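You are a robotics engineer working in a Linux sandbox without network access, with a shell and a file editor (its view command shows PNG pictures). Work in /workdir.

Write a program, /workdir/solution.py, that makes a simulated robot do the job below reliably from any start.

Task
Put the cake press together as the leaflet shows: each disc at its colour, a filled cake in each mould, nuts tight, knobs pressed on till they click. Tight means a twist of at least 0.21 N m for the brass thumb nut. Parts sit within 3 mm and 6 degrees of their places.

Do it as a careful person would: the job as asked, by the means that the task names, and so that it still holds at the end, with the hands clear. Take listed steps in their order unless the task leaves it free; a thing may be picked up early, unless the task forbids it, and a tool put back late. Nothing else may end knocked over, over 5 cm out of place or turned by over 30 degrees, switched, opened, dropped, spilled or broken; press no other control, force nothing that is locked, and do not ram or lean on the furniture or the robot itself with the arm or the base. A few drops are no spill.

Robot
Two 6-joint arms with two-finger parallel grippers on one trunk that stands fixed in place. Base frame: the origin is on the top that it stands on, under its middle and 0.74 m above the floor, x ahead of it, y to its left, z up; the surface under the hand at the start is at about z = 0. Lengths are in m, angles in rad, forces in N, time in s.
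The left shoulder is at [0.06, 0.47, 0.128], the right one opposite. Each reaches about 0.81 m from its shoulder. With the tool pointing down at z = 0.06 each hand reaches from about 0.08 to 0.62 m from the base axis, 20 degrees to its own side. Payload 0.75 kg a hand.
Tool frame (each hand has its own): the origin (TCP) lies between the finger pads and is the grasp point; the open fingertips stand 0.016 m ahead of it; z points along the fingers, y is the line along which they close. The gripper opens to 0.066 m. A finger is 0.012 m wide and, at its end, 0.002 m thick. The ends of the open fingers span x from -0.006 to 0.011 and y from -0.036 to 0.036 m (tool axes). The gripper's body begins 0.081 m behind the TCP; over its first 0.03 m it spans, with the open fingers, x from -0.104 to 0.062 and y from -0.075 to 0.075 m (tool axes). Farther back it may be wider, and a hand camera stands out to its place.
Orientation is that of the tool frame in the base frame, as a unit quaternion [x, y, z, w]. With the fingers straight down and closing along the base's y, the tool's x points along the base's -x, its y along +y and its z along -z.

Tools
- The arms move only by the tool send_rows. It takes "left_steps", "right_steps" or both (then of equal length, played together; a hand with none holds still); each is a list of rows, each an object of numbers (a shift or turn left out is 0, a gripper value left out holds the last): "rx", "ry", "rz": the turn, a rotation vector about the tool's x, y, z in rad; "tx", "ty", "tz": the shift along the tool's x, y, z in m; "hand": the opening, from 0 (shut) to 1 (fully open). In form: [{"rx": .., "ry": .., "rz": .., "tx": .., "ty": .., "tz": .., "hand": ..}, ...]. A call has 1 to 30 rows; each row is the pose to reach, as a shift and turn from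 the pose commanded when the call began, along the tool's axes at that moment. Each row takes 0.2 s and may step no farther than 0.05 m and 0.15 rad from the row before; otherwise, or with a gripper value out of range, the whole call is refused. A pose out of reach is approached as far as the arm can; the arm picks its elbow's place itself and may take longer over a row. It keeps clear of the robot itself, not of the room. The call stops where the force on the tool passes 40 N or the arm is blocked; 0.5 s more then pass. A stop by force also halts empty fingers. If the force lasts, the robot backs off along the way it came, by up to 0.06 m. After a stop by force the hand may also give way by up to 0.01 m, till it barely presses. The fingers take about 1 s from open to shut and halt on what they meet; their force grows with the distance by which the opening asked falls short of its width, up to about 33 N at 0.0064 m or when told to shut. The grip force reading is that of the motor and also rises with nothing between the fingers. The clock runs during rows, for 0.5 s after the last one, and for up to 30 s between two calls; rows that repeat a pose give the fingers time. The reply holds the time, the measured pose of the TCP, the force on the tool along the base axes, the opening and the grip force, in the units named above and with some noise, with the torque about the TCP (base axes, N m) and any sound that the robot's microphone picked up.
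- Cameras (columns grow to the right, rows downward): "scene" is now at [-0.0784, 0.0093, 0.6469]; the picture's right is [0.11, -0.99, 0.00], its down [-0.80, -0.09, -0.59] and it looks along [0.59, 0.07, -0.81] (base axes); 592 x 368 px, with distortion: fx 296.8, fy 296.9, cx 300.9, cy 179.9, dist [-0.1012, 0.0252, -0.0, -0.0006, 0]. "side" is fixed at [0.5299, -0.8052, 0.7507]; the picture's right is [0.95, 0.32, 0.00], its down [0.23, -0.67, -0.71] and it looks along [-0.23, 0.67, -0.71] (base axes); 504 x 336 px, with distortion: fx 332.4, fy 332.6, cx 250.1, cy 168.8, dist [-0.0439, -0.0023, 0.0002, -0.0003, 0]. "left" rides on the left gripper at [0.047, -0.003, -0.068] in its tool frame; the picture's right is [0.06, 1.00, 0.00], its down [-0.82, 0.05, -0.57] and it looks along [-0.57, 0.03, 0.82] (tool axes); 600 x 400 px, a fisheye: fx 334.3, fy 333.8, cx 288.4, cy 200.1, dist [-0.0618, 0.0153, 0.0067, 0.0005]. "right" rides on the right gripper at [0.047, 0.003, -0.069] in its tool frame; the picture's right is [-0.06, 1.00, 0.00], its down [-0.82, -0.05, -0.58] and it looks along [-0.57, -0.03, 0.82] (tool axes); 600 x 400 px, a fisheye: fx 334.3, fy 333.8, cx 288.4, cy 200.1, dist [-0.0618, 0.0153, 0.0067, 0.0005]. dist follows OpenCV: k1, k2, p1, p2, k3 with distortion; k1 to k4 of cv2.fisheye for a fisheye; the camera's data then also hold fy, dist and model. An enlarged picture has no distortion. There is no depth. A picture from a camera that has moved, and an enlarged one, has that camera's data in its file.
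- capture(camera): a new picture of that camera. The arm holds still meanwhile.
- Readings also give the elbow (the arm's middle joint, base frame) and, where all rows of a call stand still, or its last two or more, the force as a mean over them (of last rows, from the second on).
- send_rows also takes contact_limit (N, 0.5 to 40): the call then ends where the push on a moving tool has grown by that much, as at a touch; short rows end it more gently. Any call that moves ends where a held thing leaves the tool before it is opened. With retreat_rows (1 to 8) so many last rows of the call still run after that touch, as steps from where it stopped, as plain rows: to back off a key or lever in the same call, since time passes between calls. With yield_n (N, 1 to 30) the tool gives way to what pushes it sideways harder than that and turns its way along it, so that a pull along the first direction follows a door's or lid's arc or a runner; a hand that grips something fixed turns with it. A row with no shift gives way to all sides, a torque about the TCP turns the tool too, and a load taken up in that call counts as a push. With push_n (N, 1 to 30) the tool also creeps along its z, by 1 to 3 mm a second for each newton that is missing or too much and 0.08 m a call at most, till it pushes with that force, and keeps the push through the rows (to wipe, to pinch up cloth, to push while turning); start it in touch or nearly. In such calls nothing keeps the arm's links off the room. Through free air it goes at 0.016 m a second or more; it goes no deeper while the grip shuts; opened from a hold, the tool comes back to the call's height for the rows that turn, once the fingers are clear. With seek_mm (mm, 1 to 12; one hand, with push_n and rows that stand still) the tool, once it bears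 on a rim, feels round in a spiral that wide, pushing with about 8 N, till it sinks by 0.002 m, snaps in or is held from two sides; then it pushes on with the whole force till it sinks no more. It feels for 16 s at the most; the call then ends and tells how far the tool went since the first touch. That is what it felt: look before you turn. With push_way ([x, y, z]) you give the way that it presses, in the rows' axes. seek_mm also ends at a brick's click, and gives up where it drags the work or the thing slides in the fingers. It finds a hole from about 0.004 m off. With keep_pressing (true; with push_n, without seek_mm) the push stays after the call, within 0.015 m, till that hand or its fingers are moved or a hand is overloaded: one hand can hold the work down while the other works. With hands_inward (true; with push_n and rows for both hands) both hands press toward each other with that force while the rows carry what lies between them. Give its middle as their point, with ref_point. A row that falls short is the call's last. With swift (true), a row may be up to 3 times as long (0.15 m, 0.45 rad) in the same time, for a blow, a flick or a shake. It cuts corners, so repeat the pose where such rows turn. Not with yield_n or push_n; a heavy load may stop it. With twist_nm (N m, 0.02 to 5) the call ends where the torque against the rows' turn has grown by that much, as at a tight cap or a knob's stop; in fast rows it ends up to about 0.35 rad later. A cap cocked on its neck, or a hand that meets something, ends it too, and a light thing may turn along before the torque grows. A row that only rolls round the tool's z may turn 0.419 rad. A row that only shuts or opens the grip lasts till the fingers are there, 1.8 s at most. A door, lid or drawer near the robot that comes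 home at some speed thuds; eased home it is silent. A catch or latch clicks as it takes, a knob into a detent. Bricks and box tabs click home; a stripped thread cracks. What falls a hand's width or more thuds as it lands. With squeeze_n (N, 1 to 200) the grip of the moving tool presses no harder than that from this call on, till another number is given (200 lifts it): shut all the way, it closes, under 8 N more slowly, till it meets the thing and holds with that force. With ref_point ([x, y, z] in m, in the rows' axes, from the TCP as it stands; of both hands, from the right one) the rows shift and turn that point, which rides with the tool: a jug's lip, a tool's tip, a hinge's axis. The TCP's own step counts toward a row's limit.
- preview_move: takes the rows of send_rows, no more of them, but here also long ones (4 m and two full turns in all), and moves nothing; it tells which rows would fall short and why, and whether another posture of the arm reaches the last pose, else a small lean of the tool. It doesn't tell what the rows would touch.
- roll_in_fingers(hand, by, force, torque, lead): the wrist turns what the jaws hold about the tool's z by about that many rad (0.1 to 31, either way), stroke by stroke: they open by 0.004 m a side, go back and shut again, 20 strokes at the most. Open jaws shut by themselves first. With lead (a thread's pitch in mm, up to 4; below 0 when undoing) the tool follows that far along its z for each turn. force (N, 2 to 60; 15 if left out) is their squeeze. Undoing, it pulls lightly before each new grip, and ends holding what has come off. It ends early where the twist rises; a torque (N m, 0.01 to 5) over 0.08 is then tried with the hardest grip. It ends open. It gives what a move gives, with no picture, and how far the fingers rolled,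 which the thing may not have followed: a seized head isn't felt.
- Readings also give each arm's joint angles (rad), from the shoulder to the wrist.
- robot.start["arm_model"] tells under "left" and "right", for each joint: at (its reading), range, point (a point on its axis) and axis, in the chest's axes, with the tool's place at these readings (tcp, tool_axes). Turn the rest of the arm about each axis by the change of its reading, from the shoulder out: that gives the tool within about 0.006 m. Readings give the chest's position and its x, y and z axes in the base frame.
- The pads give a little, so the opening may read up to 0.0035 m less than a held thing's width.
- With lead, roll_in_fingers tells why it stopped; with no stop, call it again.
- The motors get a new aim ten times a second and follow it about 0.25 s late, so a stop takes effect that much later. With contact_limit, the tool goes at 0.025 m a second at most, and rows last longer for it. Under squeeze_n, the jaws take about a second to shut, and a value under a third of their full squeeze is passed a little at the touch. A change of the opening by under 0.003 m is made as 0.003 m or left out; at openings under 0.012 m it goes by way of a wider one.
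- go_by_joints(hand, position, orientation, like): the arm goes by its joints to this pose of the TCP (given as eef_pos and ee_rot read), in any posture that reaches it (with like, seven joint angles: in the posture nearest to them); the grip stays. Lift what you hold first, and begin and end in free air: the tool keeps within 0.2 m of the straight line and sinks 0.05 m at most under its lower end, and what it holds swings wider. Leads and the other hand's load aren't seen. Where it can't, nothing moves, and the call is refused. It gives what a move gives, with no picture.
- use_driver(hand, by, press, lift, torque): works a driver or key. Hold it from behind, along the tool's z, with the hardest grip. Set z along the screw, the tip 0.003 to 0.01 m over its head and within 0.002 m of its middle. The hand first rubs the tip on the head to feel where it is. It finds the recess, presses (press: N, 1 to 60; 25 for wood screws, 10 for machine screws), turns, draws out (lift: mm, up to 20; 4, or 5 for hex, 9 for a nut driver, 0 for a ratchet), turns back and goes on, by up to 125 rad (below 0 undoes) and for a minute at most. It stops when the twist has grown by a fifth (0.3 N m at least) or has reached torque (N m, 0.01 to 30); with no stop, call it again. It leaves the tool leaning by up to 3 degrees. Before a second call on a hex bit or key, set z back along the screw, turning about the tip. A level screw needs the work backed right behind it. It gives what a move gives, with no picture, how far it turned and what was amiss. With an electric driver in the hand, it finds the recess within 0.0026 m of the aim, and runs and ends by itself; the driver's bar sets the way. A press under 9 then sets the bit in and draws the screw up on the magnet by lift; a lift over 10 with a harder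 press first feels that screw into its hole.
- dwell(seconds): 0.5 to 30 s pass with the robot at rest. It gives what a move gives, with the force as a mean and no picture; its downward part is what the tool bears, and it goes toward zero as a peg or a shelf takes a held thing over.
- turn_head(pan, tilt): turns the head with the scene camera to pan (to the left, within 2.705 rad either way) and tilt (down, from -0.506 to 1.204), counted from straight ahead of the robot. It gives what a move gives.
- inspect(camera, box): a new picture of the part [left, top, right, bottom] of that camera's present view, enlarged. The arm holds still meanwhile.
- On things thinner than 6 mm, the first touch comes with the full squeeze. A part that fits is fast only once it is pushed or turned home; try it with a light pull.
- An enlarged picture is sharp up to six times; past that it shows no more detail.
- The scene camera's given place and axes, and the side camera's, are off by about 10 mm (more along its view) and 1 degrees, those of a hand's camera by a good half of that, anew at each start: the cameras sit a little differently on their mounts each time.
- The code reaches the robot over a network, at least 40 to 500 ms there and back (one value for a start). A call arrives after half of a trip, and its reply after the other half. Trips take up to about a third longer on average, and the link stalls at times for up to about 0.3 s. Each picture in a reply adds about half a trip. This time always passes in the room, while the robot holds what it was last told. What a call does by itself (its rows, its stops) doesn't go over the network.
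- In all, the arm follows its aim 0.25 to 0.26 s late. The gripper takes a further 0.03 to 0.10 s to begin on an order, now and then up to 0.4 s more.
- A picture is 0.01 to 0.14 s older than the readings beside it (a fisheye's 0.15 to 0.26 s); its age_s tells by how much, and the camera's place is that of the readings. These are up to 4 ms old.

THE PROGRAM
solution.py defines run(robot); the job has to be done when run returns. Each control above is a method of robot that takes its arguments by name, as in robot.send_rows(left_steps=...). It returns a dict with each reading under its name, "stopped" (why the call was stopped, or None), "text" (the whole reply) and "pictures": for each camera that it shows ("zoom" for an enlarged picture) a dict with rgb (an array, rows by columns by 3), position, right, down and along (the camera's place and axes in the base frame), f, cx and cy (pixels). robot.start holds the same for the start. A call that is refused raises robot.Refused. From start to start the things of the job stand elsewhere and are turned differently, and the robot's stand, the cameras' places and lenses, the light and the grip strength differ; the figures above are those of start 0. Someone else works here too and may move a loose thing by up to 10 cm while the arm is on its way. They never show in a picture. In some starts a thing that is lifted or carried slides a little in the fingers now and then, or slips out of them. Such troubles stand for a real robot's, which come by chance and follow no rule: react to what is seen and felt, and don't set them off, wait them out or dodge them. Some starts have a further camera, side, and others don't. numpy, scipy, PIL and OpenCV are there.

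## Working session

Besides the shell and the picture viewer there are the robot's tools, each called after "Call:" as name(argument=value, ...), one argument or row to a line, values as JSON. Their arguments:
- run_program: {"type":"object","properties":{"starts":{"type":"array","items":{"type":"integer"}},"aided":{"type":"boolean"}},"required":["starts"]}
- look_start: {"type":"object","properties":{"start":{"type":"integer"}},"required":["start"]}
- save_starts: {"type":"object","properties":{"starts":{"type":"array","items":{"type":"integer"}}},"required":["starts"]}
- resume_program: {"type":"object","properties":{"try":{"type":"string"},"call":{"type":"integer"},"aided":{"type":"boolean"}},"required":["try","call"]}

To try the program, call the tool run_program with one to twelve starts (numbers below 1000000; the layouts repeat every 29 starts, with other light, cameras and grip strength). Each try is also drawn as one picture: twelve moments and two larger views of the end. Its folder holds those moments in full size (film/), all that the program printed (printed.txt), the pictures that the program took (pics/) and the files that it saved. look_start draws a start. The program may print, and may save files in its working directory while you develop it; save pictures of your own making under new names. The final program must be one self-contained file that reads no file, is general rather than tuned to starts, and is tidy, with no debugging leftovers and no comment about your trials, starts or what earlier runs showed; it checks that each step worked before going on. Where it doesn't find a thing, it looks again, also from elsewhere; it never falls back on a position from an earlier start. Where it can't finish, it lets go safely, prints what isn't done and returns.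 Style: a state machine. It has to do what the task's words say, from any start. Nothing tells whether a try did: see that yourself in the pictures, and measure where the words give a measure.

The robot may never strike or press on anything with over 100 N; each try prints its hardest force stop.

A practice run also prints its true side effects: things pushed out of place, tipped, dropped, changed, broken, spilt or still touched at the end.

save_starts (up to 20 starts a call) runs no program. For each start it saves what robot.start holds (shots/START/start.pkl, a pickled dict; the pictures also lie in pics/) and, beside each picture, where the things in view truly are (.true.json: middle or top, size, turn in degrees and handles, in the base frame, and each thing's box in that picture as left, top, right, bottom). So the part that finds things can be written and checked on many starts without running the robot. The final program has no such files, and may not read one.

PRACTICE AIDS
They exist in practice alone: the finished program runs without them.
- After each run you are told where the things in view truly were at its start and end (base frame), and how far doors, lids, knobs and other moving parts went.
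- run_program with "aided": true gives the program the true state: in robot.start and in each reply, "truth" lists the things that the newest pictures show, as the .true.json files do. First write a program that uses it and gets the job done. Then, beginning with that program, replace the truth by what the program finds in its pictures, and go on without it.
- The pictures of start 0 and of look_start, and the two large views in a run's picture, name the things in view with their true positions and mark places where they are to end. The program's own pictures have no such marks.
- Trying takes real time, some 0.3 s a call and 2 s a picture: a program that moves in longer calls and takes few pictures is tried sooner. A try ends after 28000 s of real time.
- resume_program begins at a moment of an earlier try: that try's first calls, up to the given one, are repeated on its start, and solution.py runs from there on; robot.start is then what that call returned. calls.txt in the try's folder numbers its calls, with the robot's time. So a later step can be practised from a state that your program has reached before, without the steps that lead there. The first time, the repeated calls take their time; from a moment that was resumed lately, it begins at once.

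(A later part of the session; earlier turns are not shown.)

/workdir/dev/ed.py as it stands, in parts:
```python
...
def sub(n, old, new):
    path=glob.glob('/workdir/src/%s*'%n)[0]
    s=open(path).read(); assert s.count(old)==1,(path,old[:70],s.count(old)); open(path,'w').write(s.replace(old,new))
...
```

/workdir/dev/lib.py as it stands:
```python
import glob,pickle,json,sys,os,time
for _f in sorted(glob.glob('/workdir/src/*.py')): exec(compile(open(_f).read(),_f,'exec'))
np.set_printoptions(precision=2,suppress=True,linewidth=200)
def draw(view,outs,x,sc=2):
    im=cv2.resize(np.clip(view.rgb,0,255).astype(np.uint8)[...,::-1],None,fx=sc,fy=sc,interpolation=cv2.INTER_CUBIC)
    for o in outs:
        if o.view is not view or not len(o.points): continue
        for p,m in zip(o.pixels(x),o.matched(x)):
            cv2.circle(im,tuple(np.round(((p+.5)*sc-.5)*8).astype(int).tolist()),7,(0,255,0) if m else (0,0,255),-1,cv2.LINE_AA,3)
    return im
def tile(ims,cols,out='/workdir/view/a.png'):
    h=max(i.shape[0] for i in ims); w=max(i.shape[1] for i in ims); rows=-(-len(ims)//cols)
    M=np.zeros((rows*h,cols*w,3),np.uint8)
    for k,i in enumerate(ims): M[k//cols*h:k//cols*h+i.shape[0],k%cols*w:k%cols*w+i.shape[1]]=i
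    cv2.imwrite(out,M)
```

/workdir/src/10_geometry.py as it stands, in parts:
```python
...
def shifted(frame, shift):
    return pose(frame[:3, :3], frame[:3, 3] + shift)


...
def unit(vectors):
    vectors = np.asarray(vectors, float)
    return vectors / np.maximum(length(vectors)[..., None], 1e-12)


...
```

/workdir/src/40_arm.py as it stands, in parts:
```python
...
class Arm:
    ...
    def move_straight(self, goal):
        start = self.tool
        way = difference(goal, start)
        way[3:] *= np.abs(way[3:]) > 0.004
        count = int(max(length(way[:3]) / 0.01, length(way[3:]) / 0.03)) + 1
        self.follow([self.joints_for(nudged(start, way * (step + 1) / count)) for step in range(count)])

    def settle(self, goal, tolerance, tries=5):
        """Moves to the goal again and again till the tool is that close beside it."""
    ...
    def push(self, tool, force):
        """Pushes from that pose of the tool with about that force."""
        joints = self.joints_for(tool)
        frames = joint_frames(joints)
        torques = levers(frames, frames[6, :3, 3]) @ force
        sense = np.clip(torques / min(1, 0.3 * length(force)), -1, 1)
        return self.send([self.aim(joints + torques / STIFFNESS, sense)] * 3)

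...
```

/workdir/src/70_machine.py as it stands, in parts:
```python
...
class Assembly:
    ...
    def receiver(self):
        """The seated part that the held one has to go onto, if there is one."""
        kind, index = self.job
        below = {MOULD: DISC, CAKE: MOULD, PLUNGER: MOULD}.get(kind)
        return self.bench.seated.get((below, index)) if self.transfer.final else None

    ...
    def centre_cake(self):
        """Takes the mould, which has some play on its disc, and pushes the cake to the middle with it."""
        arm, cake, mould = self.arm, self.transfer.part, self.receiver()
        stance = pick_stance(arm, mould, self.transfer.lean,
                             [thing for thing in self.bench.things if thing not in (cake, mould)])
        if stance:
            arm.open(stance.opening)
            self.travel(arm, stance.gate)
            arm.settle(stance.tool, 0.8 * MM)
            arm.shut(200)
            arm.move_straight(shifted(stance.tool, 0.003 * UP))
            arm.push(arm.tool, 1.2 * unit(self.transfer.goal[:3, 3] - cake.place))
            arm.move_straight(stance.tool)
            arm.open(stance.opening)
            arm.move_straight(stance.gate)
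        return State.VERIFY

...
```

```bash
cd /workdir && cat src/40_arm.py src/50_bench.py
```

```text
# ---------------------------------------------------------------------------
# The arms
# ---------------------------------------------------------------------------

UPPER_ARM = np.array([0.05955, 0.0, 0.3])
FOREARM = 0.3
HAND = 0.1997
REACH = 0.598
JOINT_LOW = np.array([-3.0, -1.75, 0.4, -3.0, 0.25, -2.98])
JOINT_HIGH = np.array([3.0, 1.19, 3.05, 3.0, 2.1, 2.98])
SIDEWAYS = np.array([0.0, 1.0, 0.0])
JOINT_AXES = np.array([UP, SIDEWAYS, SIDEWAYS, UP, SIDEWAYS, UP])
LINKS = np.array([0 * UP, UPPER_ARM, FOREARM * UP, 0 * UP, 0 * UP, HAND * UP])
STIFFNESS = np.array([43.0, 265.0, 227.0, 78.0, 37.0, 10.4])       # N m for each rad off the aim
SOFTNESS = np.array([8.0, 2.8, 1.4, 8.0, 7.0, 20.0]) * 1e-3        # rad of sag for each N m of weight
PLAY = np.array([2.2, 11.0, 7.0, 2.2, 3.0, 4.5]) * 1e-3            # rad lost to friction
PLAY_UNDER_LOAD = np.array([0.0, 1.2, 0.0, 0.0, 0.0, 0.0]) * 1e-3  # more rad for each N m
DROOP = np.array([0.0, 2.0, 0.0, 0.0, 0.0, 0.0]) * 1e-3             # rad beyond the softness
FULL_OPENING = 0.066
LEAST_TURN = np.array([0.5, 0.8, 0.8, 1.2, 1.2, 2.0]) * 1e-3        # rad worth a push
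ROW_KEYS = ("tx", "ty", "tz", "rx", "ry", "rz")


def turns_about(axis, angles):
    """The rotation matrices about one axis for an array of angles."""
    cross = np.cross(np.eye(3), axis)
    angles = np.asarray(angles)[..., None, None]
    return np.eye(3) + np.sin(angles) * cross + (1 - np.cos(angles)) * (cross @ cross)


def joint_frames(joints):
    """The frames of the six joints and of the tool, from the shoulder, for one posture or many."""
    joints = np.asarray(joints)
    frames = np.tile(np.eye(4), (*joints.shape[:-1], 7, 1, 1))
    turn = np.eye(3)
    for index, (axis, link) in enumerate(zip(JOINT_AXES, LINKS)):
        turn = turn @ turns_about(axis, joints[..., index])
        frames[..., index, :3, :3] = frames[..., index + 1, :3, :3] = turn
        frames[..., index + 1, :3, 3] = frames[..., index, :3, 3] + turn @ link
    return frames


def joints_at(tool):
    """The joint angles, elbow up, for one or many poses of the tool from the shoulder."""
    x, y, z = np.moveaxis(tool[..., :3, 3] - HAND * tool[..., :3, 2], -1, 0)
    upper, crook = length(UPPER_ARM), np.arctan2(UPPER_ARM[0], UPPER_ARM[2])
    bend = np.arccos(np.clip((x * x + y * y + z * z - upper ** 2 - FOREARM ** 2) / (2 * upper * FOREARM), -1, 1))
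    raised = np.arctan2(FOREARM * np.sin(bend), upper + FOREARM * np.cos(bend))
    waist, shoulder, elbow = np.arctan2(y, x), np.arctan2(np.hypot(x, y), z) - raised - crook, bend + crook
    rest = turns_about(SIDEWAYS, -shoulder - elbow) @ turns_about(UP, -waist) @ tool[..., :3, :3]
    return np.stack([waist, shoulder, elbow, np.arctan2(rest[..., 1, 2], rest[..., 0, 2]),
                     np.arccos(np.clip(rest[..., 2, 2], -1, 1)), np.arctan2(rest[..., 2, 1], -rest[..., 2, 0])], -1)


def levers(frames, point):
    """How each joint's turn moves a point that rides on it."""
    axes = np.einsum("nij,nj->ni", frames[:6, :3, :3], JOINT_AXES)
    return np.cross(axes, point - frames[:6, :3, 3])


def gravity_torques(joints, load):
    """What the links' weight and a load at the tool (kg) ask of each joint."""
    frames = joint_frames(joints)
    places = frames[:, :3, 3]
    masses = ((0.8, 0.7 * places[2], 2),
              (0.74, places[2] + 0.63 * (places[4] - places[2]), 3),
              (0.9, apply(frames[6], [-0.012, 0, -0.1]), 6),
              (load, places[6], 6))
    torques = np.zeros(6)
    for mass, centre, count in masses:
        torques[:count] -= 9.81 * mass * levers(frames, centre)[:count, 2]
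    return torques


class Setback(Exception):
    """A step did not have the result it should."""


def finger_edges(opening):
    """The edges of both fingers as the hand's camera sees them, in the tool's frame."""
    shape = Shape(1.0)
    corners = np.array([(18.5, 24.8, -36), (8.3, 1.9, 15.6), (8.3, 0, 15.8), (-1.7, 0, 15.8), (-20.6, 5.3, -37)])
    for side in (-1, 1):
        finger = (corners + (0, opening / MM / 2, 0)) * (1, side, 1)
        for start, end in zip(finger, finger[1:]):
            shape.line(start, end)
    return shape


class Geometry:
    """Where an arm's tool and camera truly are for given readings, learnt from pictures.

    The errors are those of the camera's mount, the joints' zeros, their give under load
    and the shoulder's pose, six numbers each.
    """

    SPREAD = np.repeat([0.008, 0.012, 0.04, 0.04, 0.001, 0.003, 0.002, 0.003], 3)
    NOISE = np.repeat([0.0005, 0.002], 3)

    def __init__(self, shoulder, mount):
        self.shoulder, self.given_mount = shoulder, mount
        self.errors, self.expected = np.zeros(24), np.zeros(24)
        self.certainty = np.diag(1 / self.SPREAD)
        self.sightings = []

    @property
    def mount(self):
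        return self.given_mount @ nudged(np.eye(4), self.errors[:6])

    @property
    def base(self):
        return nudged(self.shoulder, self.errors[18:])

    @property
    def zeros(self):
        return self.errors[6:12]

    def slack(self, joints, load):
        return self.zeros + self.errors[12:18] * gravity_torques(joints, load)

    def tool_at(self, joints, load):
        return self.base @ joint_frames(joints + self.slack(joints, load))[6]

    def readings_for(self, joints, load):
        return joints - self.slack(joints, load)

    def learn_mount(self, pictures):
        """Finds the camera's mount from pictures of the fingers, each with their opening."""
        def placing(twist):
            return inverse(self.given_mount @ nudged(np.eye(4), twist))

        shapes = [(view, finger_edges(opening)) for view, opening in pictures]
        outlines = [Outline(view, shape.points, shape.tangents, placing) for view, shape in shapes]
        shifts = span(0.016, 0.001)
        trials = twists(x=shifts, y=shifts, z=span(0.03, 0.003))
        score = sum(outline.thinned(80).likeness(trials, 3) for outline in outlines)
        twist, covariance = fit(outlines, trials[score.argmax()], self.SPREAD[:6], (8, 6, 5, 4, 3, 2, 2, 2))
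        if np.mean([outline.matched(twist).mean() for outline in outlines]) < 0.5:
            raise Setback("the fingers were not found in the hand's picture")
        self.errors[:6] = self.expected[:6] = twist
        self.certainty[:6, :6] = whitening(covariance + np.diag((self.NOISE / 10) ** 2))

    def learn(self, joints, camera, covariance):
        """Takes in one more measured pose of the camera."""
        self.sightings.append((joints, camera, whitening(covariance + np.diag(self.NOISE ** 2))))

        def misfit(errors):
            self.errors = errors
            gaps = [weight @ difference(inverse(seen) @ self.tool_at(read, 0) @ self.mount, np.eye(4))
                    for read, seen, weight in self.sightings]
            return np.concatenate(gaps + [self.certainty @ (errors - self.expected)])

        self.errors = least_squares(misfit, self.errors, x_scale=self.SPREAD, max_nfev=6).x


def whitening(covariance):
    return np.linalg.inv(np.linalg.cholesky(covariance))


class Arm:
    """One arm. Its aims allow for sag and friction; its poses and joints are the true ones."""

    def __init__(self, robot, hand):
        self.robot, self.hand = robot, hand
        self.side = np.sign(SHOULDERS[hand][1])
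        self.shoulder = upright(*np.array(SHOULDERS[hand]) * MM, 0.128)
        self.held = None      # a part, with its pose in the tool's frame
        self.command = None   # the pose last commanded, from the shoulder
        self.drift = np.eye(4)
        self.read(robot.start)
        given = View(robot.start["pictures"][hand]).given
        self.geometry = Geometry(self.shoulder, inverse(self.shoulder @ self.read_pose) @ given)

    def read(self, reply):
        matrix = Rotation.from_quat(reply[self.hand + "_ee_rot"]).as_matrix()
        self.read_pose = inverse(self.shoulder) @ pose(matrix, reply[self.hand + "_eef_pos"])
        self.readings = joints_at(self.read_pose)
        self.opening = reply[self.hand + "_gripper_width"]
        self.squeeze = reply[self.hand + "_gripper_force"]
        return reply

    @property
    def load(self):
        return self.held.kind.mass if self.held else 0.0

    @property
    def joints(self):
        return self.readings + self.geometry.slack(self.readings, self.load)

    @property
    def base(self):
        return self.drift @ self.geometry.base

    @property
    def limits(self):
        return np.array([JOINT_LOW, JOINT_HIGH]) + self.geometry.zeros

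    @property
    def tool(self):
        return self.base @ joint_frames(self.joints)[6]

    def joints_for(self, tool):
        return joints_at(inverse(self.base) @ tool)

    def aim(self, joints, sense):
        """The command that brings the joints there as they turn in the given senses."""
        readings = self.geometry.readings_for(joints, self.load)
        torques = gravity_torques(readings, self.load)
        play = PLAY + PLAY_UNDER_LOAD * np.abs(torques)
        return joint_frames(readings - DROOP - SOFTNESS * torques + sense * play)[6]

    def relax(self):
        """Commands the arm to stay where it is without pressing on anything."""
        aim = self.aim(self.joints, 0)
        goal = self.shoulder @ aim
        self.read(self.robot.go_by_joints(hand=self.hand, position=goal[:3, 3].tolist(),
                                          orientation=Rotation.from_matrix(goal[:3, :3]).as_quat().tolist()))
        self.command = aim

    def send(self, aims, opening=None, **options):
        """Sends one row for each aim; an aim of None holds the command."""
        if self.command is None:
            self.relax()
        rows = []
        for aim in aims:
            step = np.eye(4) if aim is None else inverse(self.command) @ aim
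            rows.append(dict(zip(ROW_KEYS, difference(step, np.eye(4)).tolist())))
            if opening is not None:
                rows[-1]["hand"] = float(np.clip(opening / FULL_OPENING, 0, 1))
        reply = self.read(self.robot.send_rows(**{self.hand + "_steps": rows}, **options))
        if reply["stopped"] or "push_n" in options or "out of reach" in reply["text"]:
            self.command = None
        elif aims[-1] is not None:
            self.command = aims[-1]
        return reply

    def follow(self, path):
        """Moves smoothly through joint angles that lie close together."""
        path = np.vstack([self.joints, np.clip(path, *self.limits)])
        tools = joint_frames(path)[:, 6]
        steps = np.array([difference(after, before) for before, after in zip(tools, tools[1:])])
        turns = np.abs(np.diff(path, axis=0))
        times = np.r_[0, np.cumsum(np.maximum.reduce([length(steps[:, :3]) / 0.022, length(steps[:, 3:]) / 0.075,
                                                      turns.max(1) / 0.075]) + 1e-9)]
        count = int(max(times[-1], 20 * np.sqrt(min(turns.sum(0).max(), 1)))) + 1
        if count > 28:
            half = np.searchsorted(times, times[-1] / 2)
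            self.follow(path[1:half + 1])
            self.follow(path[half + 1:])
            return
        share = np.linspace(0, 1, count + 1)
        rows = np.array([np.interp(share ** 2 * (3 - 2 * share) * times[-1], times, angles) for angles in path.T]).T
        senses = np.sign(np.diff(rows, axis=0)) * (turns.sum(0) > LEAST_TURN)
        aims = [self.aim(joints, sense) for joints, sense in zip(rows[1:], senses)]
        reply = self.send(aims + [aims[-1], self.aim(rows[-1], 0)], swift=True)
        if reply["stopped"]:
            raise Setback(f"the {self.hand} arm was stopped: {reply['stopped']}")

    def move_straight(self, goal):
        start = self.tool
        way = difference(goal, start)
        way[3:] *= np.abs(way[3:]) > 0.004
        count = int(max(length(way[:3]) / 0.01, length(way[3:]) / 0.03)) + 1
        self.follow([self.joints_for(nudged(start, way * (step + 1) / count)) for step in range(count)])

    def settle(self, goal, tolerance, tries=5):
        """Moves to the goal again and again till the tool is that close beside it."""
        for _ in range(tries):
            error = difference(goal, self.tool)
            if length(error[:2]) < tolerance and abs(error[2]) < tolerance + 0.6 * MM and length(error[3:]) < 0.012:
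                return
            self.move_straight(goal)
        if length(difference(goal, self.tool)[:3]) > tolerance + 0.003:
            raise Setback(f"the {self.hand} hand does not get where it should")

    def push(self, tool, force):
        """Pushes from that pose of the tool with about that force."""
        joints = self.joints_for(tool)
        frames = joint_frames(joints)
        torques = levers(frames, frames[6, :3, 3]) @ force
        sense = np.clip(torques / min(1, 0.3 * length(force)), -1, 1)
        return self.send([self.aim(joints + torques / STIFFNESS, sense)] * 3)

    def sink_till_touch(self, depth=0.3):
        """Lets the tool sink under a light push till it rests on something, or by the depth."""
        start, sunk = self.tool, 0.0
        while sunk < depth:
            self.push(shifted(start, -sunk * UP), -3 * UP)
            before, sunk = sunk, start[2, 3] - self.tool[2, 3]
            if sunk < before + MM:
                return

    def roll(self, angle, step, sink=0.0, **options):
        """Turns the last joint by the angle, a step in each row, while the tool sinks."""
        joints, count = self.joints, int(abs(angle) / step) + 1
        turns = self.joints_for(shifted(self.tool, -sink * UP)) - joints
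        turns[5] = angle
        sense = np.sign(turns) * (np.abs(turns) > LEAST_TURN)
        return self.send([self.aim(joints + turns * (row + 1) / count, sense) for row in range(count)],
                         swift=True, **options)

    def open(self, opening):
        self.send([None] * 2, opening, squeeze_n=200)

    def pinch(self, opening):
        """Closes to the opening in small steps, so that the fingers do not overshoot on something soft."""
        for steps in (3, 2, 1, 0):
            self.open(opening + steps * 0.0035)

    def shut(self, force):
        self.send([None] * 4, 0.0, squeeze_n=force)

    def grips(self, width):
        return 0.75 * width - 0.002 < self.opening < width + 0.002 and self.squeeze > 0.6

    def capture(self):
        return View(self.robot.capture(camera=self.hand)["pictures"][self.hand])

    def look(self):
        """A picture from the hand, with its true pose and the fingers masked."""
        view = self.capture()
        view.camera = self.tool @ self.geometry.mount
        points = finger_edges(self.opening).points
        mask = np.zeros(view.blocked.shape, np.uint8)
        for side in (-1, 1):
            finger = points[side * points[:, 1] > 0]
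            root = [(x, side * (self.opening / 2 + y), -0.055) for x in (-0.029, 0.027) for y in (0.005, 0.03)]
            pixels = view.project(apply(self.tool, np.vstack([finger, root])))
            cv2.fillConvexPoly(mask, cv2.convexHull(np.int32(pixels)), 1)
        view.blocked = cv2.dilate(mask, np.ones((11, 11))) > 0
        return view


# ---------------------------------------------------------------------------
# What stands where on the table
# ---------------------------------------------------------------------------

class Bench:
    """The plate, the fixtures and the parts, as last seen."""

    def __init__(self, robot):
        self.robot = robot
        self.stand = Thing(STAND, np.eye(4))
        self.plate = None
        self.marks = []
        self.furniture = [self.stand, Thing(WALL, np.eye(4))]
        self.loose = []
        self.seated = {}
        self.head_error = np.eye(4)

    @property
    def fixtures(self):
        return [*self.furniture, self.plate, *self.seated.values()]

    @property
    def things(self):
        return self.fixtures + self.loose

    @property
    def complete(self):
        return not any(self.missing(kind) for kind in KINDS)

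    def seat_of(self, kind, index):
        return self.plate.frame @ upright(0, kind.places[index] * MM, kind.seat)

    def missing(self, kind):
        """How many parts of a kind are neither in place nor known to lie on the table."""
        return len(kind.places) - sum(thing.kind is kind for thing in self.things)

    def enlarged(self, box):
        view = View(self.robot.inspect(camera="scene", box=[int(edge) for edge in box])["pictures"]["zoom"])
        view.camera = self.head_error @ view.given
        return view

    def overview(self):
        """The table from above, pieced together from enlarged pictures of the head's camera."""
        size = View(self.robot.start["pictures"]["scene"]).size
        corners = [np.array(corner) * size * 0.317 for corner in itertools.product(range(3), repeat=2)]
        tiles = [self.enlarged([*corner, *(corner + 0.365 * size)]) for corner in corners]
        if self.plate is None:
            self.find_plate(from_above(tiles))
            for tile in tiles:
                tile.camera = self.head_error @ tile.given
        return from_above(tiles)

    def find_plate(self, plan):
        """Finds the plate and, by it and the feet of the arms, how the head's camera truly sits."""
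        shifts = span(0.045, 0.003)
        trials = twists(x=shifts, y=shifts, z=span(0.024, 0.008), rz=span(3 * DEG, DEG))
        motion, match, _ = register([self.stand], plan, upright(0.06, 0), (0.03, 0.03, 0.02, 0, 0, 0.03),
                                    trials=trials, blur=3)
        camera = inverse(motion) @ plan.camera

        bluish = (plan.rgb * plan.gain) @ (-1, 0, 1) > 0
        cover = cv2.blur(np.float32(bluish & ~plan.blocked), (320, 100))
        row, column = np.unravel_index(cover.argmax(), cover.shape)
        x, y, _ = plan.on_level([column, row], 0.016)[0]
        shifts = span(0.03, 0.003)
        trials = twists(x=shifts, y=shifts, rz=span(20 * DEG, DEG))
        plate = measure(Thing(PLATE, upright(x + 0.007, y)), plan, (0.03, 0.03, 0.02, 0.03, 0.03, 0.3),
                        trials=trials, blur=3, tries=3)
        if min(match, plate.match) < 0.3:
            raise Setback("the base plate was not found")

        x, y, _ = apply(inverse(motion), plate.place)
        placings = ((self.stand.moved(motion), lambda twist: inverse(nudged(camera, twist[:6]))),
                    (plate, lambda twist: inverse(nudged(camera, twist[:6]))
                     @ upright(x + twist[6], y + twist[7], 0, twist[8])))
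        outlines, pixels = [], []
        for thing, placing in placings:
            edges = visible_edges(thing, plan, ())
            pixels.append(plan.project(edges[:, :3]))
            outlines.append(Outline(plan, apply(inverse(thing.frame), edges[:, :3]),
                                    edges[:, 3:] @ thing.frame[:3, :3], placing))
        spread = np.array([0.03] * 8 + [1.0])
        twist = least_squares(lambda twist: np.concatenate(
            [(outline.pixels(twist) - seen).ravel() for outline, seen in zip(outlines, pixels)]
            + [twist / spread]), np.zeros(9)).x
        twist, _ = fit(outlines, twist, spread, (5, 4, 3, 3, 2, 2, 1.5))
        self.head_error = nudged(camera, twist[:6]) @ inverse(plan.camera)
        self.plate = Thing(PLATE, upright(x + twist[6], y + twist[7], 0, twist[8]))

    def read_marks(self, plan):
        patches = [[(MARK_X, y + aside, 16) for aside in range(-12, 13, 4)] for y in STATIONS]
        self.marks = [colour_at(plan, apply(self.plate.frame, np.array(patch) * MM)) for patch in patches]

    def find_leaflet(self, plan):
        """The leaflet is the largest pale patch behind the plate; its lower edge is on the table."""
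        colours = plan.rgb * plan.gain
        pale = (colours[..., 2] > 0.78 * colours[..., 1]) & (colours[..., 1] > 0.5)
        pale = cv2.morphologyEx(np.uint8(pale), cv2.MORPH_CLOSE, np.ones((5, 5)))
        xs, ys = np.arange(self.plate.place[0] + 0.08, TABLE[1, 0], MM), np.arange(*TABLE[:, 1], MM)
        grid = np.dstack([*np.meshgrid(xs, ys, indexing="ij"), np.zeros((len(xs), len(ys)))])
        cover = cv2.blur(sample(np.float32(pale), plan.project(grid)), (420, 1))
        rows = np.nonzero(cover.max(1) > 0.9)[0]
        if len(rows):
            middle = ys[cover[rows[0]:rows[0] + 10].sum(0).argmax()]
            frame = pose(rotation([0, LEAFLET_LEAN, 0]), [xs[rows[0]], middle, 0])
            self.furniture.append(Thing(LEAFLET, frame))

    def find_tray(self):
        """The tray lies under the row of cakes."""
        cakes = np.array([part.place[:2] for part in self.loose if part.kind is CAKE])
        if len(cakes) == len(CAKE.places):
            way = np.linalg.svd(cakes - cakes.mean(0))[2][0]
            self.furniture.append(Thing(TRAY, upright(*cakes.mean(0), 0, np.arctan2(way[1], way[0]))))

    def confirms(self, plan, part):
        """Whether the plan shows the part where it is thought to be."""
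        seen = measure(part, plan, (0.002, 0.002, 0, 0, 0, 0), self.things)
        return seen.match > 0.5 and length(seen.place - part.place) < 0.003

    def take_stock(self, plan):
        """Adds what the plan shows of the missing parts, the best matches first."""
        found = [part for kind in KINDS if self.missing(kind)
                 for part in find_upright(plan, kind, self.fixtures)]
        for part in sorted(found, key=lambda part: -part.match):
            core = apply(part.frame, [0, 0, 0.006])
            free = all(thing.distance(core) > 0.008 for thing in self.things if thing.shape is not TRAY)
            if free and self.missing(part.kind):
                self.loose.append(part)
```

```bash
cd /workdir && cat src/60_plan.py; cat dev/wrapper.py dev/harness.py
```

```text
# ---------------------------------------------------------------------------
# Planning grasps and ways
# ---------------------------------------------------------------------------

DOWNWARD = np.diag([-1.0, 1.0, -1.0])
PAD = np.array([0.002, 0.0, 0.012])   # the middle of what the fingers grip with, in the tool's frame
TIP = 0.0158
TIP_MIDDLE = np.array([0.0033, 0.0, TIP])
AMPLE = 0.016                         # more clearance than this is no better
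HOVER = 0.025
DETOUR = 4.0                          # what setting a part down on the way costs
LEANS = np.array([0, 10, -10, 20, -20, 30, -30, 40]) * DEG
BRACE_PAD = np.array([0.002, 0.0, 0.005])
BRACE_LEAN = 83 * DEG
BRACE_HEIGHT = 0.128                  # of the pads, with the fingers just over the bar


def balls_in(xs, ys, zs, radius):
    """Balls (x, y, z, radius) that fill a box given in millimetres."""
    axes = [np.linspace(low + 0.7 * radius, high - 0.7 * radius, max(2, round((high - low) / radius / 1.5)))
            for low, high in (xs, ys, zs)]
    return np.array([(*centre, radius) for centre in itertools.product(*axes)]) * MM


def finger_balls():
    """Balls on the skin of one finger, with y counted from the inner face of its tip."""
    heights = (-60, -48, -37, -15, 15)
    sides = ((-29, -27, -20.6, -12.8, -1.7), (27, 27, 18.7, 14.4, 8.3), (6, 6, 6, 4, 1), (28, 28, 26, 16, 1.5))
    balls = []
    for z in (15, 10, 4, -3, -10, -18, -27, -37, -48, -60):
        back, front, inner, outer = (np.interp(z, heights, side) for side in sides)
        for x in np.linspace(back, front, int((front - back) / 9) + 2):
            balls += [(x, y, z, 0.8) for y in np.linspace(inner, outer, int((outer - inner) / 12) + 2)]
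    return np.array(balls) * MM


FINGER_BALLS = finger_balls()
RAIL = ((-32, 31), (-75, 75), (-102, -70))
BRACKET = ((-102, -30), (-24, 24), (-140, -84))
BRACKET_END = ((-120, -90), (-24, 24), (-140, -98))
LENS = ((28, 62), (-15, 15), (-100, -65))
HAND_BALLS = np.vstack([balls_in(*RAIL, 12), balls_in(*BRACKET, 14), balls_in(*BRACKET_END, 14), balls_in(*LENS, 9),
                        np.array([(0, 0, z, 42) for z in (-130, -165, -200)]) * MM])
HAND_CORNERS = np.array([(62, 0, -65), (30, 0, -40), *itertools.product((-45, 0, 45), (-100, 100), [-70])]) * MM
GRIPPER = (Shape().box(*RAIL).box(*BRACKET).box(*BRACKET_END).box(*LENS).cylinder(42, -240, -100)
           .box((-29, 27), (-45, 45), (-70, -37)).box((-21, 19), (-43, 43), (-37, -15))
           .box((-13, 15), (-33, 33), (-15, 0)).box((-7, 12), (-25, 25), (0, 16)))


def part_balls(part):
    """Balls that fill a part, in the frame that its pose is given in."""
    balls = [balls_in(*(box.T / MM), 6) for box in part.shape.boxes]
    for _, _, radius, low, high, _ in part.shape.cylinders:
        for z in np.linspace(low, high, int((high - low) / 0.012) + 2):
            rim = Shape(12).circle(radius / MM, z / MM).points
            balls.append(np.c_[rim, np.zeros(len(rim))])
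    balls = np.vstack(balls)
    return np.c_[apply(part.frame, balls[:, :3]), balls[:, 3]]


def gripper_balls(opening):
    finger = FINGER_BALLS + (0, opening / 2, 0, 0)
    return np.vstack([finger, finger * (1, -1, 1, 1), HAND_BALLS])


def clearances(arm, postures, balls, obstacles):
    """How far balls that ride on the tool, and the forearm, stay from the obstacles."""
    frames = arm.base @ joint_frames(postures)
    tools, elbows, wrists = frames[:, 6], frames[:, None, 2, :3, 3], frames[:, None, 4, :3, 3]
    forearms = wrists + np.linspace(0.1, 1, 8)[:, None] * (elbows - wrists)
    centres = np.hstack([balls[:, :3] @ tools[:, :3, :3].transpose(0, 2, 1) + tools[:, None, :3, 3], forearms])
    radii = np.r_[balls[:, 3], np.full(8, 0.042)]
    gaps = np.where(radii > 0.005, centres[..., 2] - radii, 2 * AMPLE)
    middles = centres.mean(0)
    sweeps = length(centres - middles).max(0) + radii
    for thing in obstacles:
        near = thing.distance(middles) < sweeps + 2 * AMPLE
        if near.any():
            gaps[:, near] = np.minimum(gaps[:, near], thing.distance(centres[:, near]) - radii[near])
    return np.minimum(gaps.min(1), 2 * AMPLE)


def within_reach(arm, tools):
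    """Which poses of the tool the arm can take without coming too near its own shoulder."""
    wrists = ((inverse(arm.base) @ tools) @ (0, 0, -HAND, 1))[..., :3]
    joints, (low, high) = arm.joints_for(tools), arm.limits
    read = joint_frames(joints - arm.geometry.zeros)[..., 6, :3, :]
    corners = HAND_CORNERS @ read[..., :3].swapaxes(-1, -2) + read[..., None, :, 3]
    clear = (length(corners[..., :2]) > 0.08) | (corners[..., 2] > 0.06)
    return ((length(wrists) < REACH) & (length(wrists[..., :2]) > 0.1)
            & ((low < joints) & (joints < high)).all(-1) & clear.all(-1))


def grip_on(kind, lean):
    """The tool's pose in the frame of a part that it holds at that lean."""
    pad = PAD * (kind not in (CAKE, NUT), 0, 1)
    across = upright(0, 0, kind.hold + TIP - PAD[2], np.pi / 2 * (kind is BAR))
    return across @ pose(rotation([0, -lean, 0]) @ DOWNWARD) @ pose(place=-pad)


@dataclass
class Stance:
    """A pose of the tool at a part, and the poses that lead away from it into free air."""

    arm: Arm
    way: np.ndarray
    opening: float
    cost: float

    @property
    def tool(self):
        return self.way[0]

    @property
    def gate(self):
        return self.way[-1]


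def upward(rise):
    return np.outer((0, 0.012, 0.006 + rise / 2, rise), UP)


def best_stance(arm, tools, shifts, openings, obstacles):
    """Of the tool's poses, the one with the most room and the least twist of the wrist, or None."""
    ways = np.array([[shifted(tool, shift) for shift in shifts] for tool in tools])
    ways = ways[within_reach(arm, ways).all(1)]
    if not len(ways):
        return None
    postures = arm.joints_for(ways)
    strain = 0.25 * np.abs(postures[:, 0, 5]) + 0.5 * np.abs(postures[:, 0, 3])
    best = None
    for narrowing, opening in enumerate(np.minimum(openings, FULL_OPENING)):
        if best is None or best.cost > 2 * narrowing:
            room = clearances(arm, postures.reshape(-1, 6), gripper_balls(opening), obstacles).reshape(len(ways), -1)
            costs = strain + 2 * narrowing + 12 * np.maximum(1 - room[:, 1:].min(1) / AMPLE, 0) ** 2
            costs[room.min(1) < 0.001] = np.inf
            if costs.min() < (best.cost if best else np.inf):
                best = Stance(arm, ways[costs.argmin()], opening, costs.min())
    return best


def headings(kind):
    """The turns about a part's axis that leave it looking the same."""
    return [upright(0, 0, 0, angle * DEG) for angle in range(0, 360, 180 if kind is BAR else 10)]


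def pick_stance(arm, part, lean, obstacles):
    kind = part.kind
    tools = [part.frame @ heading @ grip_on(kind, lean) for heading in headings(kind)]
    rise = kind.height - kind.hold + HOVER
    return best_stance(arm, tools, upward(rise), kind.width + np.array([0.014, 0.007]), obstacles)


def place_stance(arm, kind, goal, final, grip, obstacles):
    goal = shifted(goal, final * kind.fall * UP)
    tools = [goal @ heading @ grip for heading in headings(kind)]
    rise = kind.entry + 0.012 - goal[2, 3] if final else HOVER
    return best_stance(arm, tools, upward(rise), kind.width + np.array([0.012, 0.007]), obstacles)


def brace_stance(arm, bench, index):
    """How the arm holds a plunger's rod from the front, with its fingertips just over the bar."""
    rod = bench.seated[PLUNGER, index]
    turn = rotation([0, -BRACE_LEAN, 0]) @ DOWNWARD
    tools = [bench.plate.frame @ upright(0, STATIONS[index] * MM, BRACE_HEIGHT, heading) @ pose(turn, -turn @ BRACE_PAD)
             for heading in span(30 * DEG, 5 * DEG)]
    shifts = [(0, 0, 0), (-0.015, 0, 0.015)] + [(-0.042, arm.side * y, 0.015) for y in np.linspace(0, 0.2, 6)]
    return best_stance(arm, tools, shifts, [0.03], [thing for thing in bench.things if thing is not rod])


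@dataclass
class Transfer:
    """One trip of a part in one hand: to its seat (final), or to a free spot for a new grip."""

    part: Thing
    lean: float
    pick: Stance
    goal: np.ndarray
    final: bool
    cost: float
    brace: Stance = None


def with_brace(things, brace):
    return things + [Thing(GRIPPER, tool) for tool in (brace.way if brace else ())]


def perched(part, seat):
    """Whether a nut or a knob rests on its stud or rod already."""
    return part.kind.perch > 0 and length(part.place - seat[:3, 3]) < part.kind.perch + 0.005


def free_spots(bench, part, count=6):
    """Places on the table with room round them, well within the reach of both arms."""
    spots = np.array(list(itertools.product(np.arange(0.04, 0.5, 0.01), span(0.25, 0.01), [0.005])))
    room = np.min([thing.distance(spots) for thing in bench.things if thing is not part], 0)
    stretch = np.max([length(spots[:, :2] - np.array(shoulder) * MM) for shoulder in SHOULDERS.values()], 0)
    costs = np.where(room > 0.042, np.maximum(stretch, 0.54) - 2 * np.minimum(room, 0.075), np.inf)
    chosen = []
    while len(chosen) < count and costs.min() < np.inf:
        chosen.append(spots[costs.argmin()])
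        costs[length(spots - chosen[-1]) < 0.05] = np.inf
    return [upright(x, y) for x, y, _ in chosen]


def plan_transfer(arms, bench, parts, index, failures):
    """The first trip of the cheapest way for one of the parts to its seat, or None.

    failures counts how often each grip, as a lean and an arm, has gone wrong.
    """
    kind = parts[0].kind
    seat = bench.seat_of(kind, index)
    parts = [part for part in parts if length(part.place[:2] - seat[:2, 3]) < 0.03] or parts
    grips = list(itertools.product(LEANS, arms))
    braces = {arm: brace_stance(other, bench, index) for arm, other in (arms, arms[::-1]) if kind is KNOB}

    def others(part):
        return [thing for thing in bench.things if thing is not part]

    @cache
    def taking(lean, arm, part, standing):
        return pick_stance(arm, standing, lean, others(part))

    @cache
    def seating(lean, arm):
        if (kind is NUT and lean) or (kind is KNOB and not braces[arm]):
            return None
        return place_stance(arm, kind, seat, True, grip_on(kind, lean), with_brace(bench.things, braces.get(arm)))

    def cheapest(start, end, care, limit):
        """The cost, and the lean and first stance, of the best trip between two places that is under the limit."""
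        first = None
        for lean, arm in grips:
            cost = care * abs(lean) * (1 + 2 * abs(lean)) + 2 * failures[lean, arm]
            there = cost < limit and end(lean, arm)
            here = there and cost + there.cost < limit and start(lean, arm)
            if here and cost + here.cost + there.cost < limit:
                limit, first = cost + here.cost + there.cost, (lean, here)
        return limit, first

    best, limit = None, np.inf
    care = 5 if kind is CAKE else 12
    for part in parts:
        start = seating if perched(part, seat) else partial(taking, part=part, standing=part)
        limit, first = cheapest(start, seating, care, limit)
        if first:
            best = Transfer(part, *first, seat, True, limit, braces.get(first[1].arm))
    for part in parts if kind not in (CAKE, BAR) else ():
        for spot in free_spots(bench, part) if limit > DETOUR + 0.5 else ():
            at_spot = partial(taking, part=part, standing=replace(part, frame=spot))
            onward, second = cheapest(at_spot, seating, care, limit - DETOUR - 0.5)
            cost, first = cheapest(partial(taking, part=part, standing=part), at_spot, 5, limit - DETOUR - onward - 0.5)
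            if first and second:
                limit = cost + DETOUR + onward
                best = Transfer(part, *first, spot, False, limit)
    return best


def climb(arm, tool, height):
    """Joint angles that raise the tool to a height, drawing it in where the reach runs out."""
    postures = []
    for z in np.linspace(0, max(height - tool[2, 3], 0), 12):
        local = inverse(arm.base) @ shifted(tool, z * UP)
        wrist = apply(local, -HAND * UP)
        excess = length(wrist[:2]) - np.sqrt(max(REACH ** 2 - wrist[2] ** 2, 0.01))
        postures.append(joints_at(shifted(local, -max(excess, 0) * unit(wrist * (1, 1, 0)))))
    return np.array(postures)


def plan_way(arm, goal, obstacles):
    """Joint angles that take the tool up, across and down to the goal, no higher than needed."""
    start = arm.tool
    balls = gripper_balls(arm.opening)
    if arm.held:
        balls = np.vstack([balls, part_balls(arm.held)])
    ways = []
    for height in np.arange(max(start[2, 3], goal[2, 3]), 0.4, 0.015):
        up, down = climb(arm, start, height), climb(arm, goal, height)[::-1]
        across = np.linspace(up[-1], down[0], int(np.abs(down[0] - up[-1]).max() / 0.02) + 2)
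        room = clearances(arm, across, balls, obstacles)
        ends = clearances(arm, np.vstack([up, down]), balls, obstacles)
        ways.append((min(room.min(), ends.min() + AMPLE), np.vstack([up, across, down])))
        if room.min() > 1.2 * AMPLE:
            break
    room, way = max(ways, key=lambda way: way[0])
    if room < 0.006:
        raise Setback(f"no clear way for the {arm.hand} arm")
    return way
import sys; sys.path.insert(0,'/workdir/dev')
from harness import *
def run(robot):
    ck=open('/workdir/dev/resume.txt').read().split()
    A,spy=begin(robot,glob.glob(rundir(ck[0])+'/ck/%s*'%ck[1])[0] if ck and robot.start.get('clock',1)>0 else None)
    go(A,spy,eval('lambda A:'+(open('/workdir/dev/until.txt').read().strip() or 'False')))
"""Development wrapper: log.txt, overlays (ov/), checkpoints (ck/NCALL_STATE.pkl)."""
import sys; sys.path.insert(0,'/workdir/dev')
import lib,io,traceback
from lib import *
CONST={k:v for k,v in vars(lib).items() if isinstance(v,(Kind,Shape))}
CONST.update({k.name+'.shape':k.shape for k in KINDS})
class P(pickle.Pickler):
    def persistent_id(s,o):
        if isinstance(o,Spy): return 'robot'
        if isinstance(o,lib.State): return 'State.'+o.name
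        for k,v in CONST.items():
            if v is o: return k
class U(pickle.Unpickler):
    robot=None
    def persistent_load(s,k): return s.robot if k=='robot' else lib.State[k[6:]] if k.startswith('State.') else CONST[k]
def save(o,f): P(open(f,'wb')).dump(o)
def load(f,robot=None): u=U(open(f,'rb')); u.robot=robot; return u.load()
LOGF=None
def log(*a):
    print(*a,file=LOGF or sys.stdout,flush=True)
def f1(v): return '['+' '.join('%.1f'%x for x in np.ravel(v))+']'
KNOWN=('stops so far','clock','left_','right_','chest','head pan','left joints','right joints')
class Spy:
    def __init__(s,robot,n=0): s.r=robot; s.n=n; s.start=robot.start; s.Refused=robot.Refused; s.clock=0; s.truth=None; s.replies=[]
    def __getattr__(s,name):
        def call(**kw):
            r=getattr(s.r,name)(**kw); s.n+=name!='preview_move'; s.clock=r.get('clock',s.clock); s.last=r
            if r.get('truth') and r.get('pictures'): s.truth=r['truth']
            s.replies.append((s.n,name,kw,{k:v for k,v in r.items() if k!='pictures'}))
            if name not in('capture','inspect'):
                x=[l for l in r['text'].split('\n') if l.strip() and not l.startswith(KNOWN)]
                if x: log('    #%d %s:'%(s.n,name),' / '.join(x)[:600])
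            return r
        return call
_reg=lib.register; NOV=[0]
def register(things,view,pivot,spread,others=(),trials=None,blur=2.0,tries=1):
    r=_reg(things,view,pivot,spread,others,trials,blur,tries)
    if view.size[0]<1000 and LOGF and not QUIET[0]:
        NOV[0]+=1; t=things[0]; name=t.kind.name if t.kind else 'plate' if len(things)==1 else 'all'
        log('    ov%d %s %s m=%.2f'%(NOV[0],sys._getframe(2 if sys._getframe(1).f_code.co_name=='measure' else 1).f_code.co_name,name,r[1]),f1(difference(inverse(pivot)@r[0]@pivot,np.eye(4))*1000))
        cv2.imwrite('ov/%d.jpg'%NOV[0],overlay(things,view,r[0],others))
        v=object.__new__(View); v.__dict__.update(view.__dict__,_directions={},rgb=view.rgb.astype(np.float16))
        save((things,v,pivot,spread,others,trials,blur,tries),'ov/%d.pkl'%NOV[0])
    return r
QUIET=[False]
def loadov(f):
    a=list(load(f)); a[1].rgb=a[1].rgb.astype(np.float32); return a
def overlay(things,view,motion,others,sc=1):
    mv=[t.moved(motion) for t in things]; oth=[o for o in others if o not in things]
    e=np.vstack([visible_edges(t,view,mv+oth) for t in mv])
    return draw(view,[Outline(view,e[:,:3],e[:,3:],lambda x:inverse(view.camera))],0,sc)
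lib.register=register
def begin(robot,ck=None):
    global LOGF
    LOGF=open('log.txt','w'); os.makedirs('ov',exist_ok=True); os.makedirs('ck',exist_ok=True)
    if ck:
        spy=Spy(robot,int(os.path.basename(ck).split('_')[0])); A,spy.start=load(ck,spy)
        for a in A.arms: a.__dict__.setdefault('squeeze',0)
        for k,v in dict(failures=Counter(),nudges=0).items(): A.__dict__.setdefault(k,v)
        if A.transfer: A.transfer.__dict__.setdefault('lean',0.0)
    else: spy=Spy(robot); A=Assembly(spy)
    return A,spy
def go(A,spy,until=lambda A:False):
    try:
        while A.state is not State.DONE and not until(A):
            st=A.state; slim={'pictures':{'scene':spy.start['pictures']['scene']}}
            save((A,slim),'ck/%04d_%s.pkl'%(spy.n,st.name)); t=time.process_time(); n=spy.n
            so=sys.stdout; sys.stdout=buf=io.StringIO()
            try: A.step()
            finally: sys.stdout=so
            if buf.getvalue(): print(buf.getvalue(),end=''); log('!!',buf.getvalue().strip())
            x=''
            if st is State.CHOOSE and A.state is State.APPROACH:
                T=A.transfer; x='%s %d %s %s from %s lean %.0f cost %.1f'%(A.job[0].name,A.job[1],T.pick.arm.hand,'final' if T.final else 'to '+f1(T.goal[:2,3]*1000),f1(T.part.place*1000),180-lean_of(T.pick.tool)/DEG,T.cost)
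            elif A.arm and A.arm.held: x='w=%.1f part-goal %s'%(A.arm.opening*1000,f1(((A.arm.tool@A.arm.held.frame)[:3,3]-A.transfer.goal[:3,3])*1000))
            elif st is State.VERIFY: x='part-goal %s tilt %.1f'%(f1((A.transfer.part.place-A.transfer.goal[:3,3])*1000),lean_of(A.transfer.part.frame)/DEG)+' '+truth_near(spy,A.job[0].name,A.transfer.goal[:3,3]+A.job[0].height/2*UP)
            log('%s%s #%d t=%.0f cpu=%.1f'%('' if st is State.CHOOSE else '  ',st.name,n,spy.clock,time.process_time()-t),x)
        save((A,{'pictures':{'scene':spy.start['pictures']['scene']}}),'ck/%04d_END.pkl'%spy.n)
    except Exception: log(traceback.format_exc()); print(traceback.format_exc()[-600:])
    pickle.dump(spy.replies,open('replies.pkl','wb'))
def rundir(n): return glob.glob('/workdir/runs/%s*'%n)[0]
def picture(run,n):
    f=[f for f in glob.glob(rundir(run)+'/pics/%03d_*.json'%n) if 'true' not in f][0]
    d=json.load(open(f)); d['rgb']=cv2.imread(f[:-4]+'png')[...,::-1]; return d
def replies(run): return {n:(name,kw,r) for n,name,kw,r in pickle.load(open(rundir(run)+'/replies.pkl','rb'))}
class Replay:
    """Feeds the zoom pictures of a run, from call n on."""
    def __init__(s,run,n=0):
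        s.run=run; s.ns=sorted(int(os.path.basename(f).split('_')[0]) for f in glob.glob(rundir(run)+'/pics/*zoom*.png')); s.ns=[k for k in s.ns if k>n]
        s.start={'pictures':{'scene':dict(json.load(open('/workdir/start0/pics/000_scene.json')),rgb=np.zeros((368,592,3)))}}
    def inspect(s,**kw): return {'pictures':{'zoom':picture(s.run,s.ns.pop(0))}}
def showplan(plan,things,out='/workdir/view/a.png',sc=1):
    im=overlay(things,plan,np.eye(4),[]); cv2.imwrite(out,cv2.resize(im,None,fx=sc,fy=sc,interpolation=cv2.INTER_AREA))
def truth_near(spy,name,near):
    T=spy.truth['things'] if isinstance(spy.truth,dict) else spy.truth or []
    c=sorted([t for t in T if name in t['name']],key=lambda t:length(np.array(t['centre'])-near))
    return 'TRUE %s tilt %s'%(f1((np.array(c[0]['centre'])-near)*1000),c[0]['tilt']) if c else ''
```

```bash
cd /workdir; nproc; free -g; df -h /workdir | tail -1; du -sh runs; cat dev/lib.py dev/sum.py dev/ed.py; ls runs
```

```text
2
               total        used        free      shared  buff/cache   available
Mem:               3           0           3           0           0           3
Swap:              0           0           0
/dev/vda        252G  4.2G   77G   6% /
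2.7G	runs
import glob,pickle,json,sys,os,time
for _f in sorted(glob.glob('/workdir/src/*.py')): exec(compile(open(_f).read(),_f,'exec'))
np.set_printoptions(precision=2,suppress=True,linewidth=200)
def draw(view,outs,x,sc=2):
    im=cv2.resize(np.clip(view.rgb,0,255).astype(np.uint8)[...,::-1],None,fx=sc,fy=sc,interpolation=cv2.INTER_CUBIC)
    for o in outs:
        if o.view is not view or not len(o.points): continue
        for p,m in zip(o.pixels(x),o.matched(x)):
            cv2.circle(im,tuple(np.round(((p+.5)*sc-.5)*8).astype(int).tolist()),7,(0,255,0) if m else (0,0,255),-1,cv2.LINE_AA,3)
    return im
def tile(ims,cols,out='/workdir/view/a.png'):
    h=max(i.shape[0] for i in ims); w=max(i.shape[1] for i in ims); rows=-(-len(ims)//cols)
    M=np.zeros((rows*h,cols*w,3),np.uint8)
    for k,i in enumerate(ims): M[k//cols*h:k//cols*h+i.shape[0],k%cols*w:k%cols*w+i.shape[1]]=i
    cv2.imwrite(out,M)
import sys,glob,re
for d in sorted(glob.glob('/workdir/runs/%s*'%sys.argv[1])):
    out=[];cur=d.split('/')[-1]
    for l in open(d+'/log.txt'):
        l=l.rstrip(); w=l.split()
        if not w: continue
        if l.startswith('CHOOSE'):
            out.append(cur); m=re.search(r'cpu=\S+ (\w+ \d \w)\w+ (\w+).*lean (\S+) cost (\S+)',l)
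            cur='%s %s'%(w[1],'%s%s l%s c%s:'%(m[1],'' if m[2]=='final' else ' RELAY',m[3],m[4]) if m else 'CHOOSE')
        elif w[0].startswith('ov'):
            m=float(w[3][2:])
            if m<.5: cur+=' %s:%s%.2f'%(w[0],w[1].replace('find_','')[:4],m)
        elif w[0] in('GRASP',) and len(w)>4: cur+=' '+w[4]
        elif w[0]=='VERIFY': cur+=' '+w[2]+' '+' '.join(w[5:])
        elif w[0].isupper() and w[0] in('APPROACH','GRASP','CARRY','LOWER','RELEASE','ALIGN','CALIBRATE','RECOVER'): pass
        elif w[0].isupper(): cur+=' '+w[0]+w[1]
        elif 'out of reach' in l: cur+='' if cur.endswith('OOR') else ' '+w[0]+('body' if 'body' in l else '')+'OOR'
        elif 'torque grew' in l: pass
        elif w[0][0]=='#' and 'left the tool' in l and 'heard' not in l: cur+=' '+w[0]+'LEFT'
        elif l.endswith('heard: snap'): cur+=' snap'
        elif w[0]=='!!': cur+='\n   '+l[:110].replace('Setback in ','')
        else: cur+='\n      '+l.strip()[:int(sys.argv[3]) if len(sys.argv)>3 else 230]
    out.append(cur); print('\n'.join(out[int(sys.argv[2]) if len(sys.argv)>2 else 0:]))
import glob
def sub(n, old, new):
    path=glob.glob('/workdir/src/%s*'%n)[0]
    s=open(path).read(); assert s.count(old)==1,(path,old[:70],s.count(old)); open(path,'w').write(s.replace(old,new))
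def between(n, a, b, new):
    """replace from the start of a up to (not including) b"""
    path=glob.glob('/workdir/src/%s*'%n)[0]
    s=open(path).read(); assert s.count(a)==1,(path,a,s.count(a)); i=s.index(a); j=s.index(b,i+len(a)) if b else len(s); open(path,'w').write(s[:i]+new+s[j:])
003_start2
004_start2
005_start2
006_start2
006_start31
006_start60
007_start10
007_start2
007_start60
008_start13
008_start21
008_start24
008_start9
009_start9
010_start9
011_start9
012_start9
013_start9
014_start9
015_start9
016_start9
017_start9
018_start9
019_start9
020_start9
021_start9
022_start0
022_start1
022_start3
022_start4
023_start1
024_start1
025_start1
026_start1
027_start1
028_start1
029_start1
```

```bash
cd /workdir/dev && python - <<'E'
from ed import *
sub('70','''            arm.push(arm.tool, 1.2 * unit(self.transfer.goal[:3, 3] - cake.place))
            arm.move_straight(stance.tool)
''','''            arm.push(arm.tool, 1.5 * unit(seat - cake.place))
            shift = (seat - mould.place) * (1, 1, 0)
            mould.frame = shifted(mould.frame, shift)
            arm.settle(shifted(stance.tool, shift), 0.8 * MM, 2)
''')
sub('70','''        arm, cake, mould = self.arm, self.transfer.part, self.receiver()
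''','''        arm, cake, mould, seat = self.arm, self.transfer.part, self.receiver(), self.transfer.goal[:3, 3]
''')
E
: > until.txt; cat until.txt; python -c "import harness"; diff wrapper.py ../solution.py && echo same
```

```text
same
```

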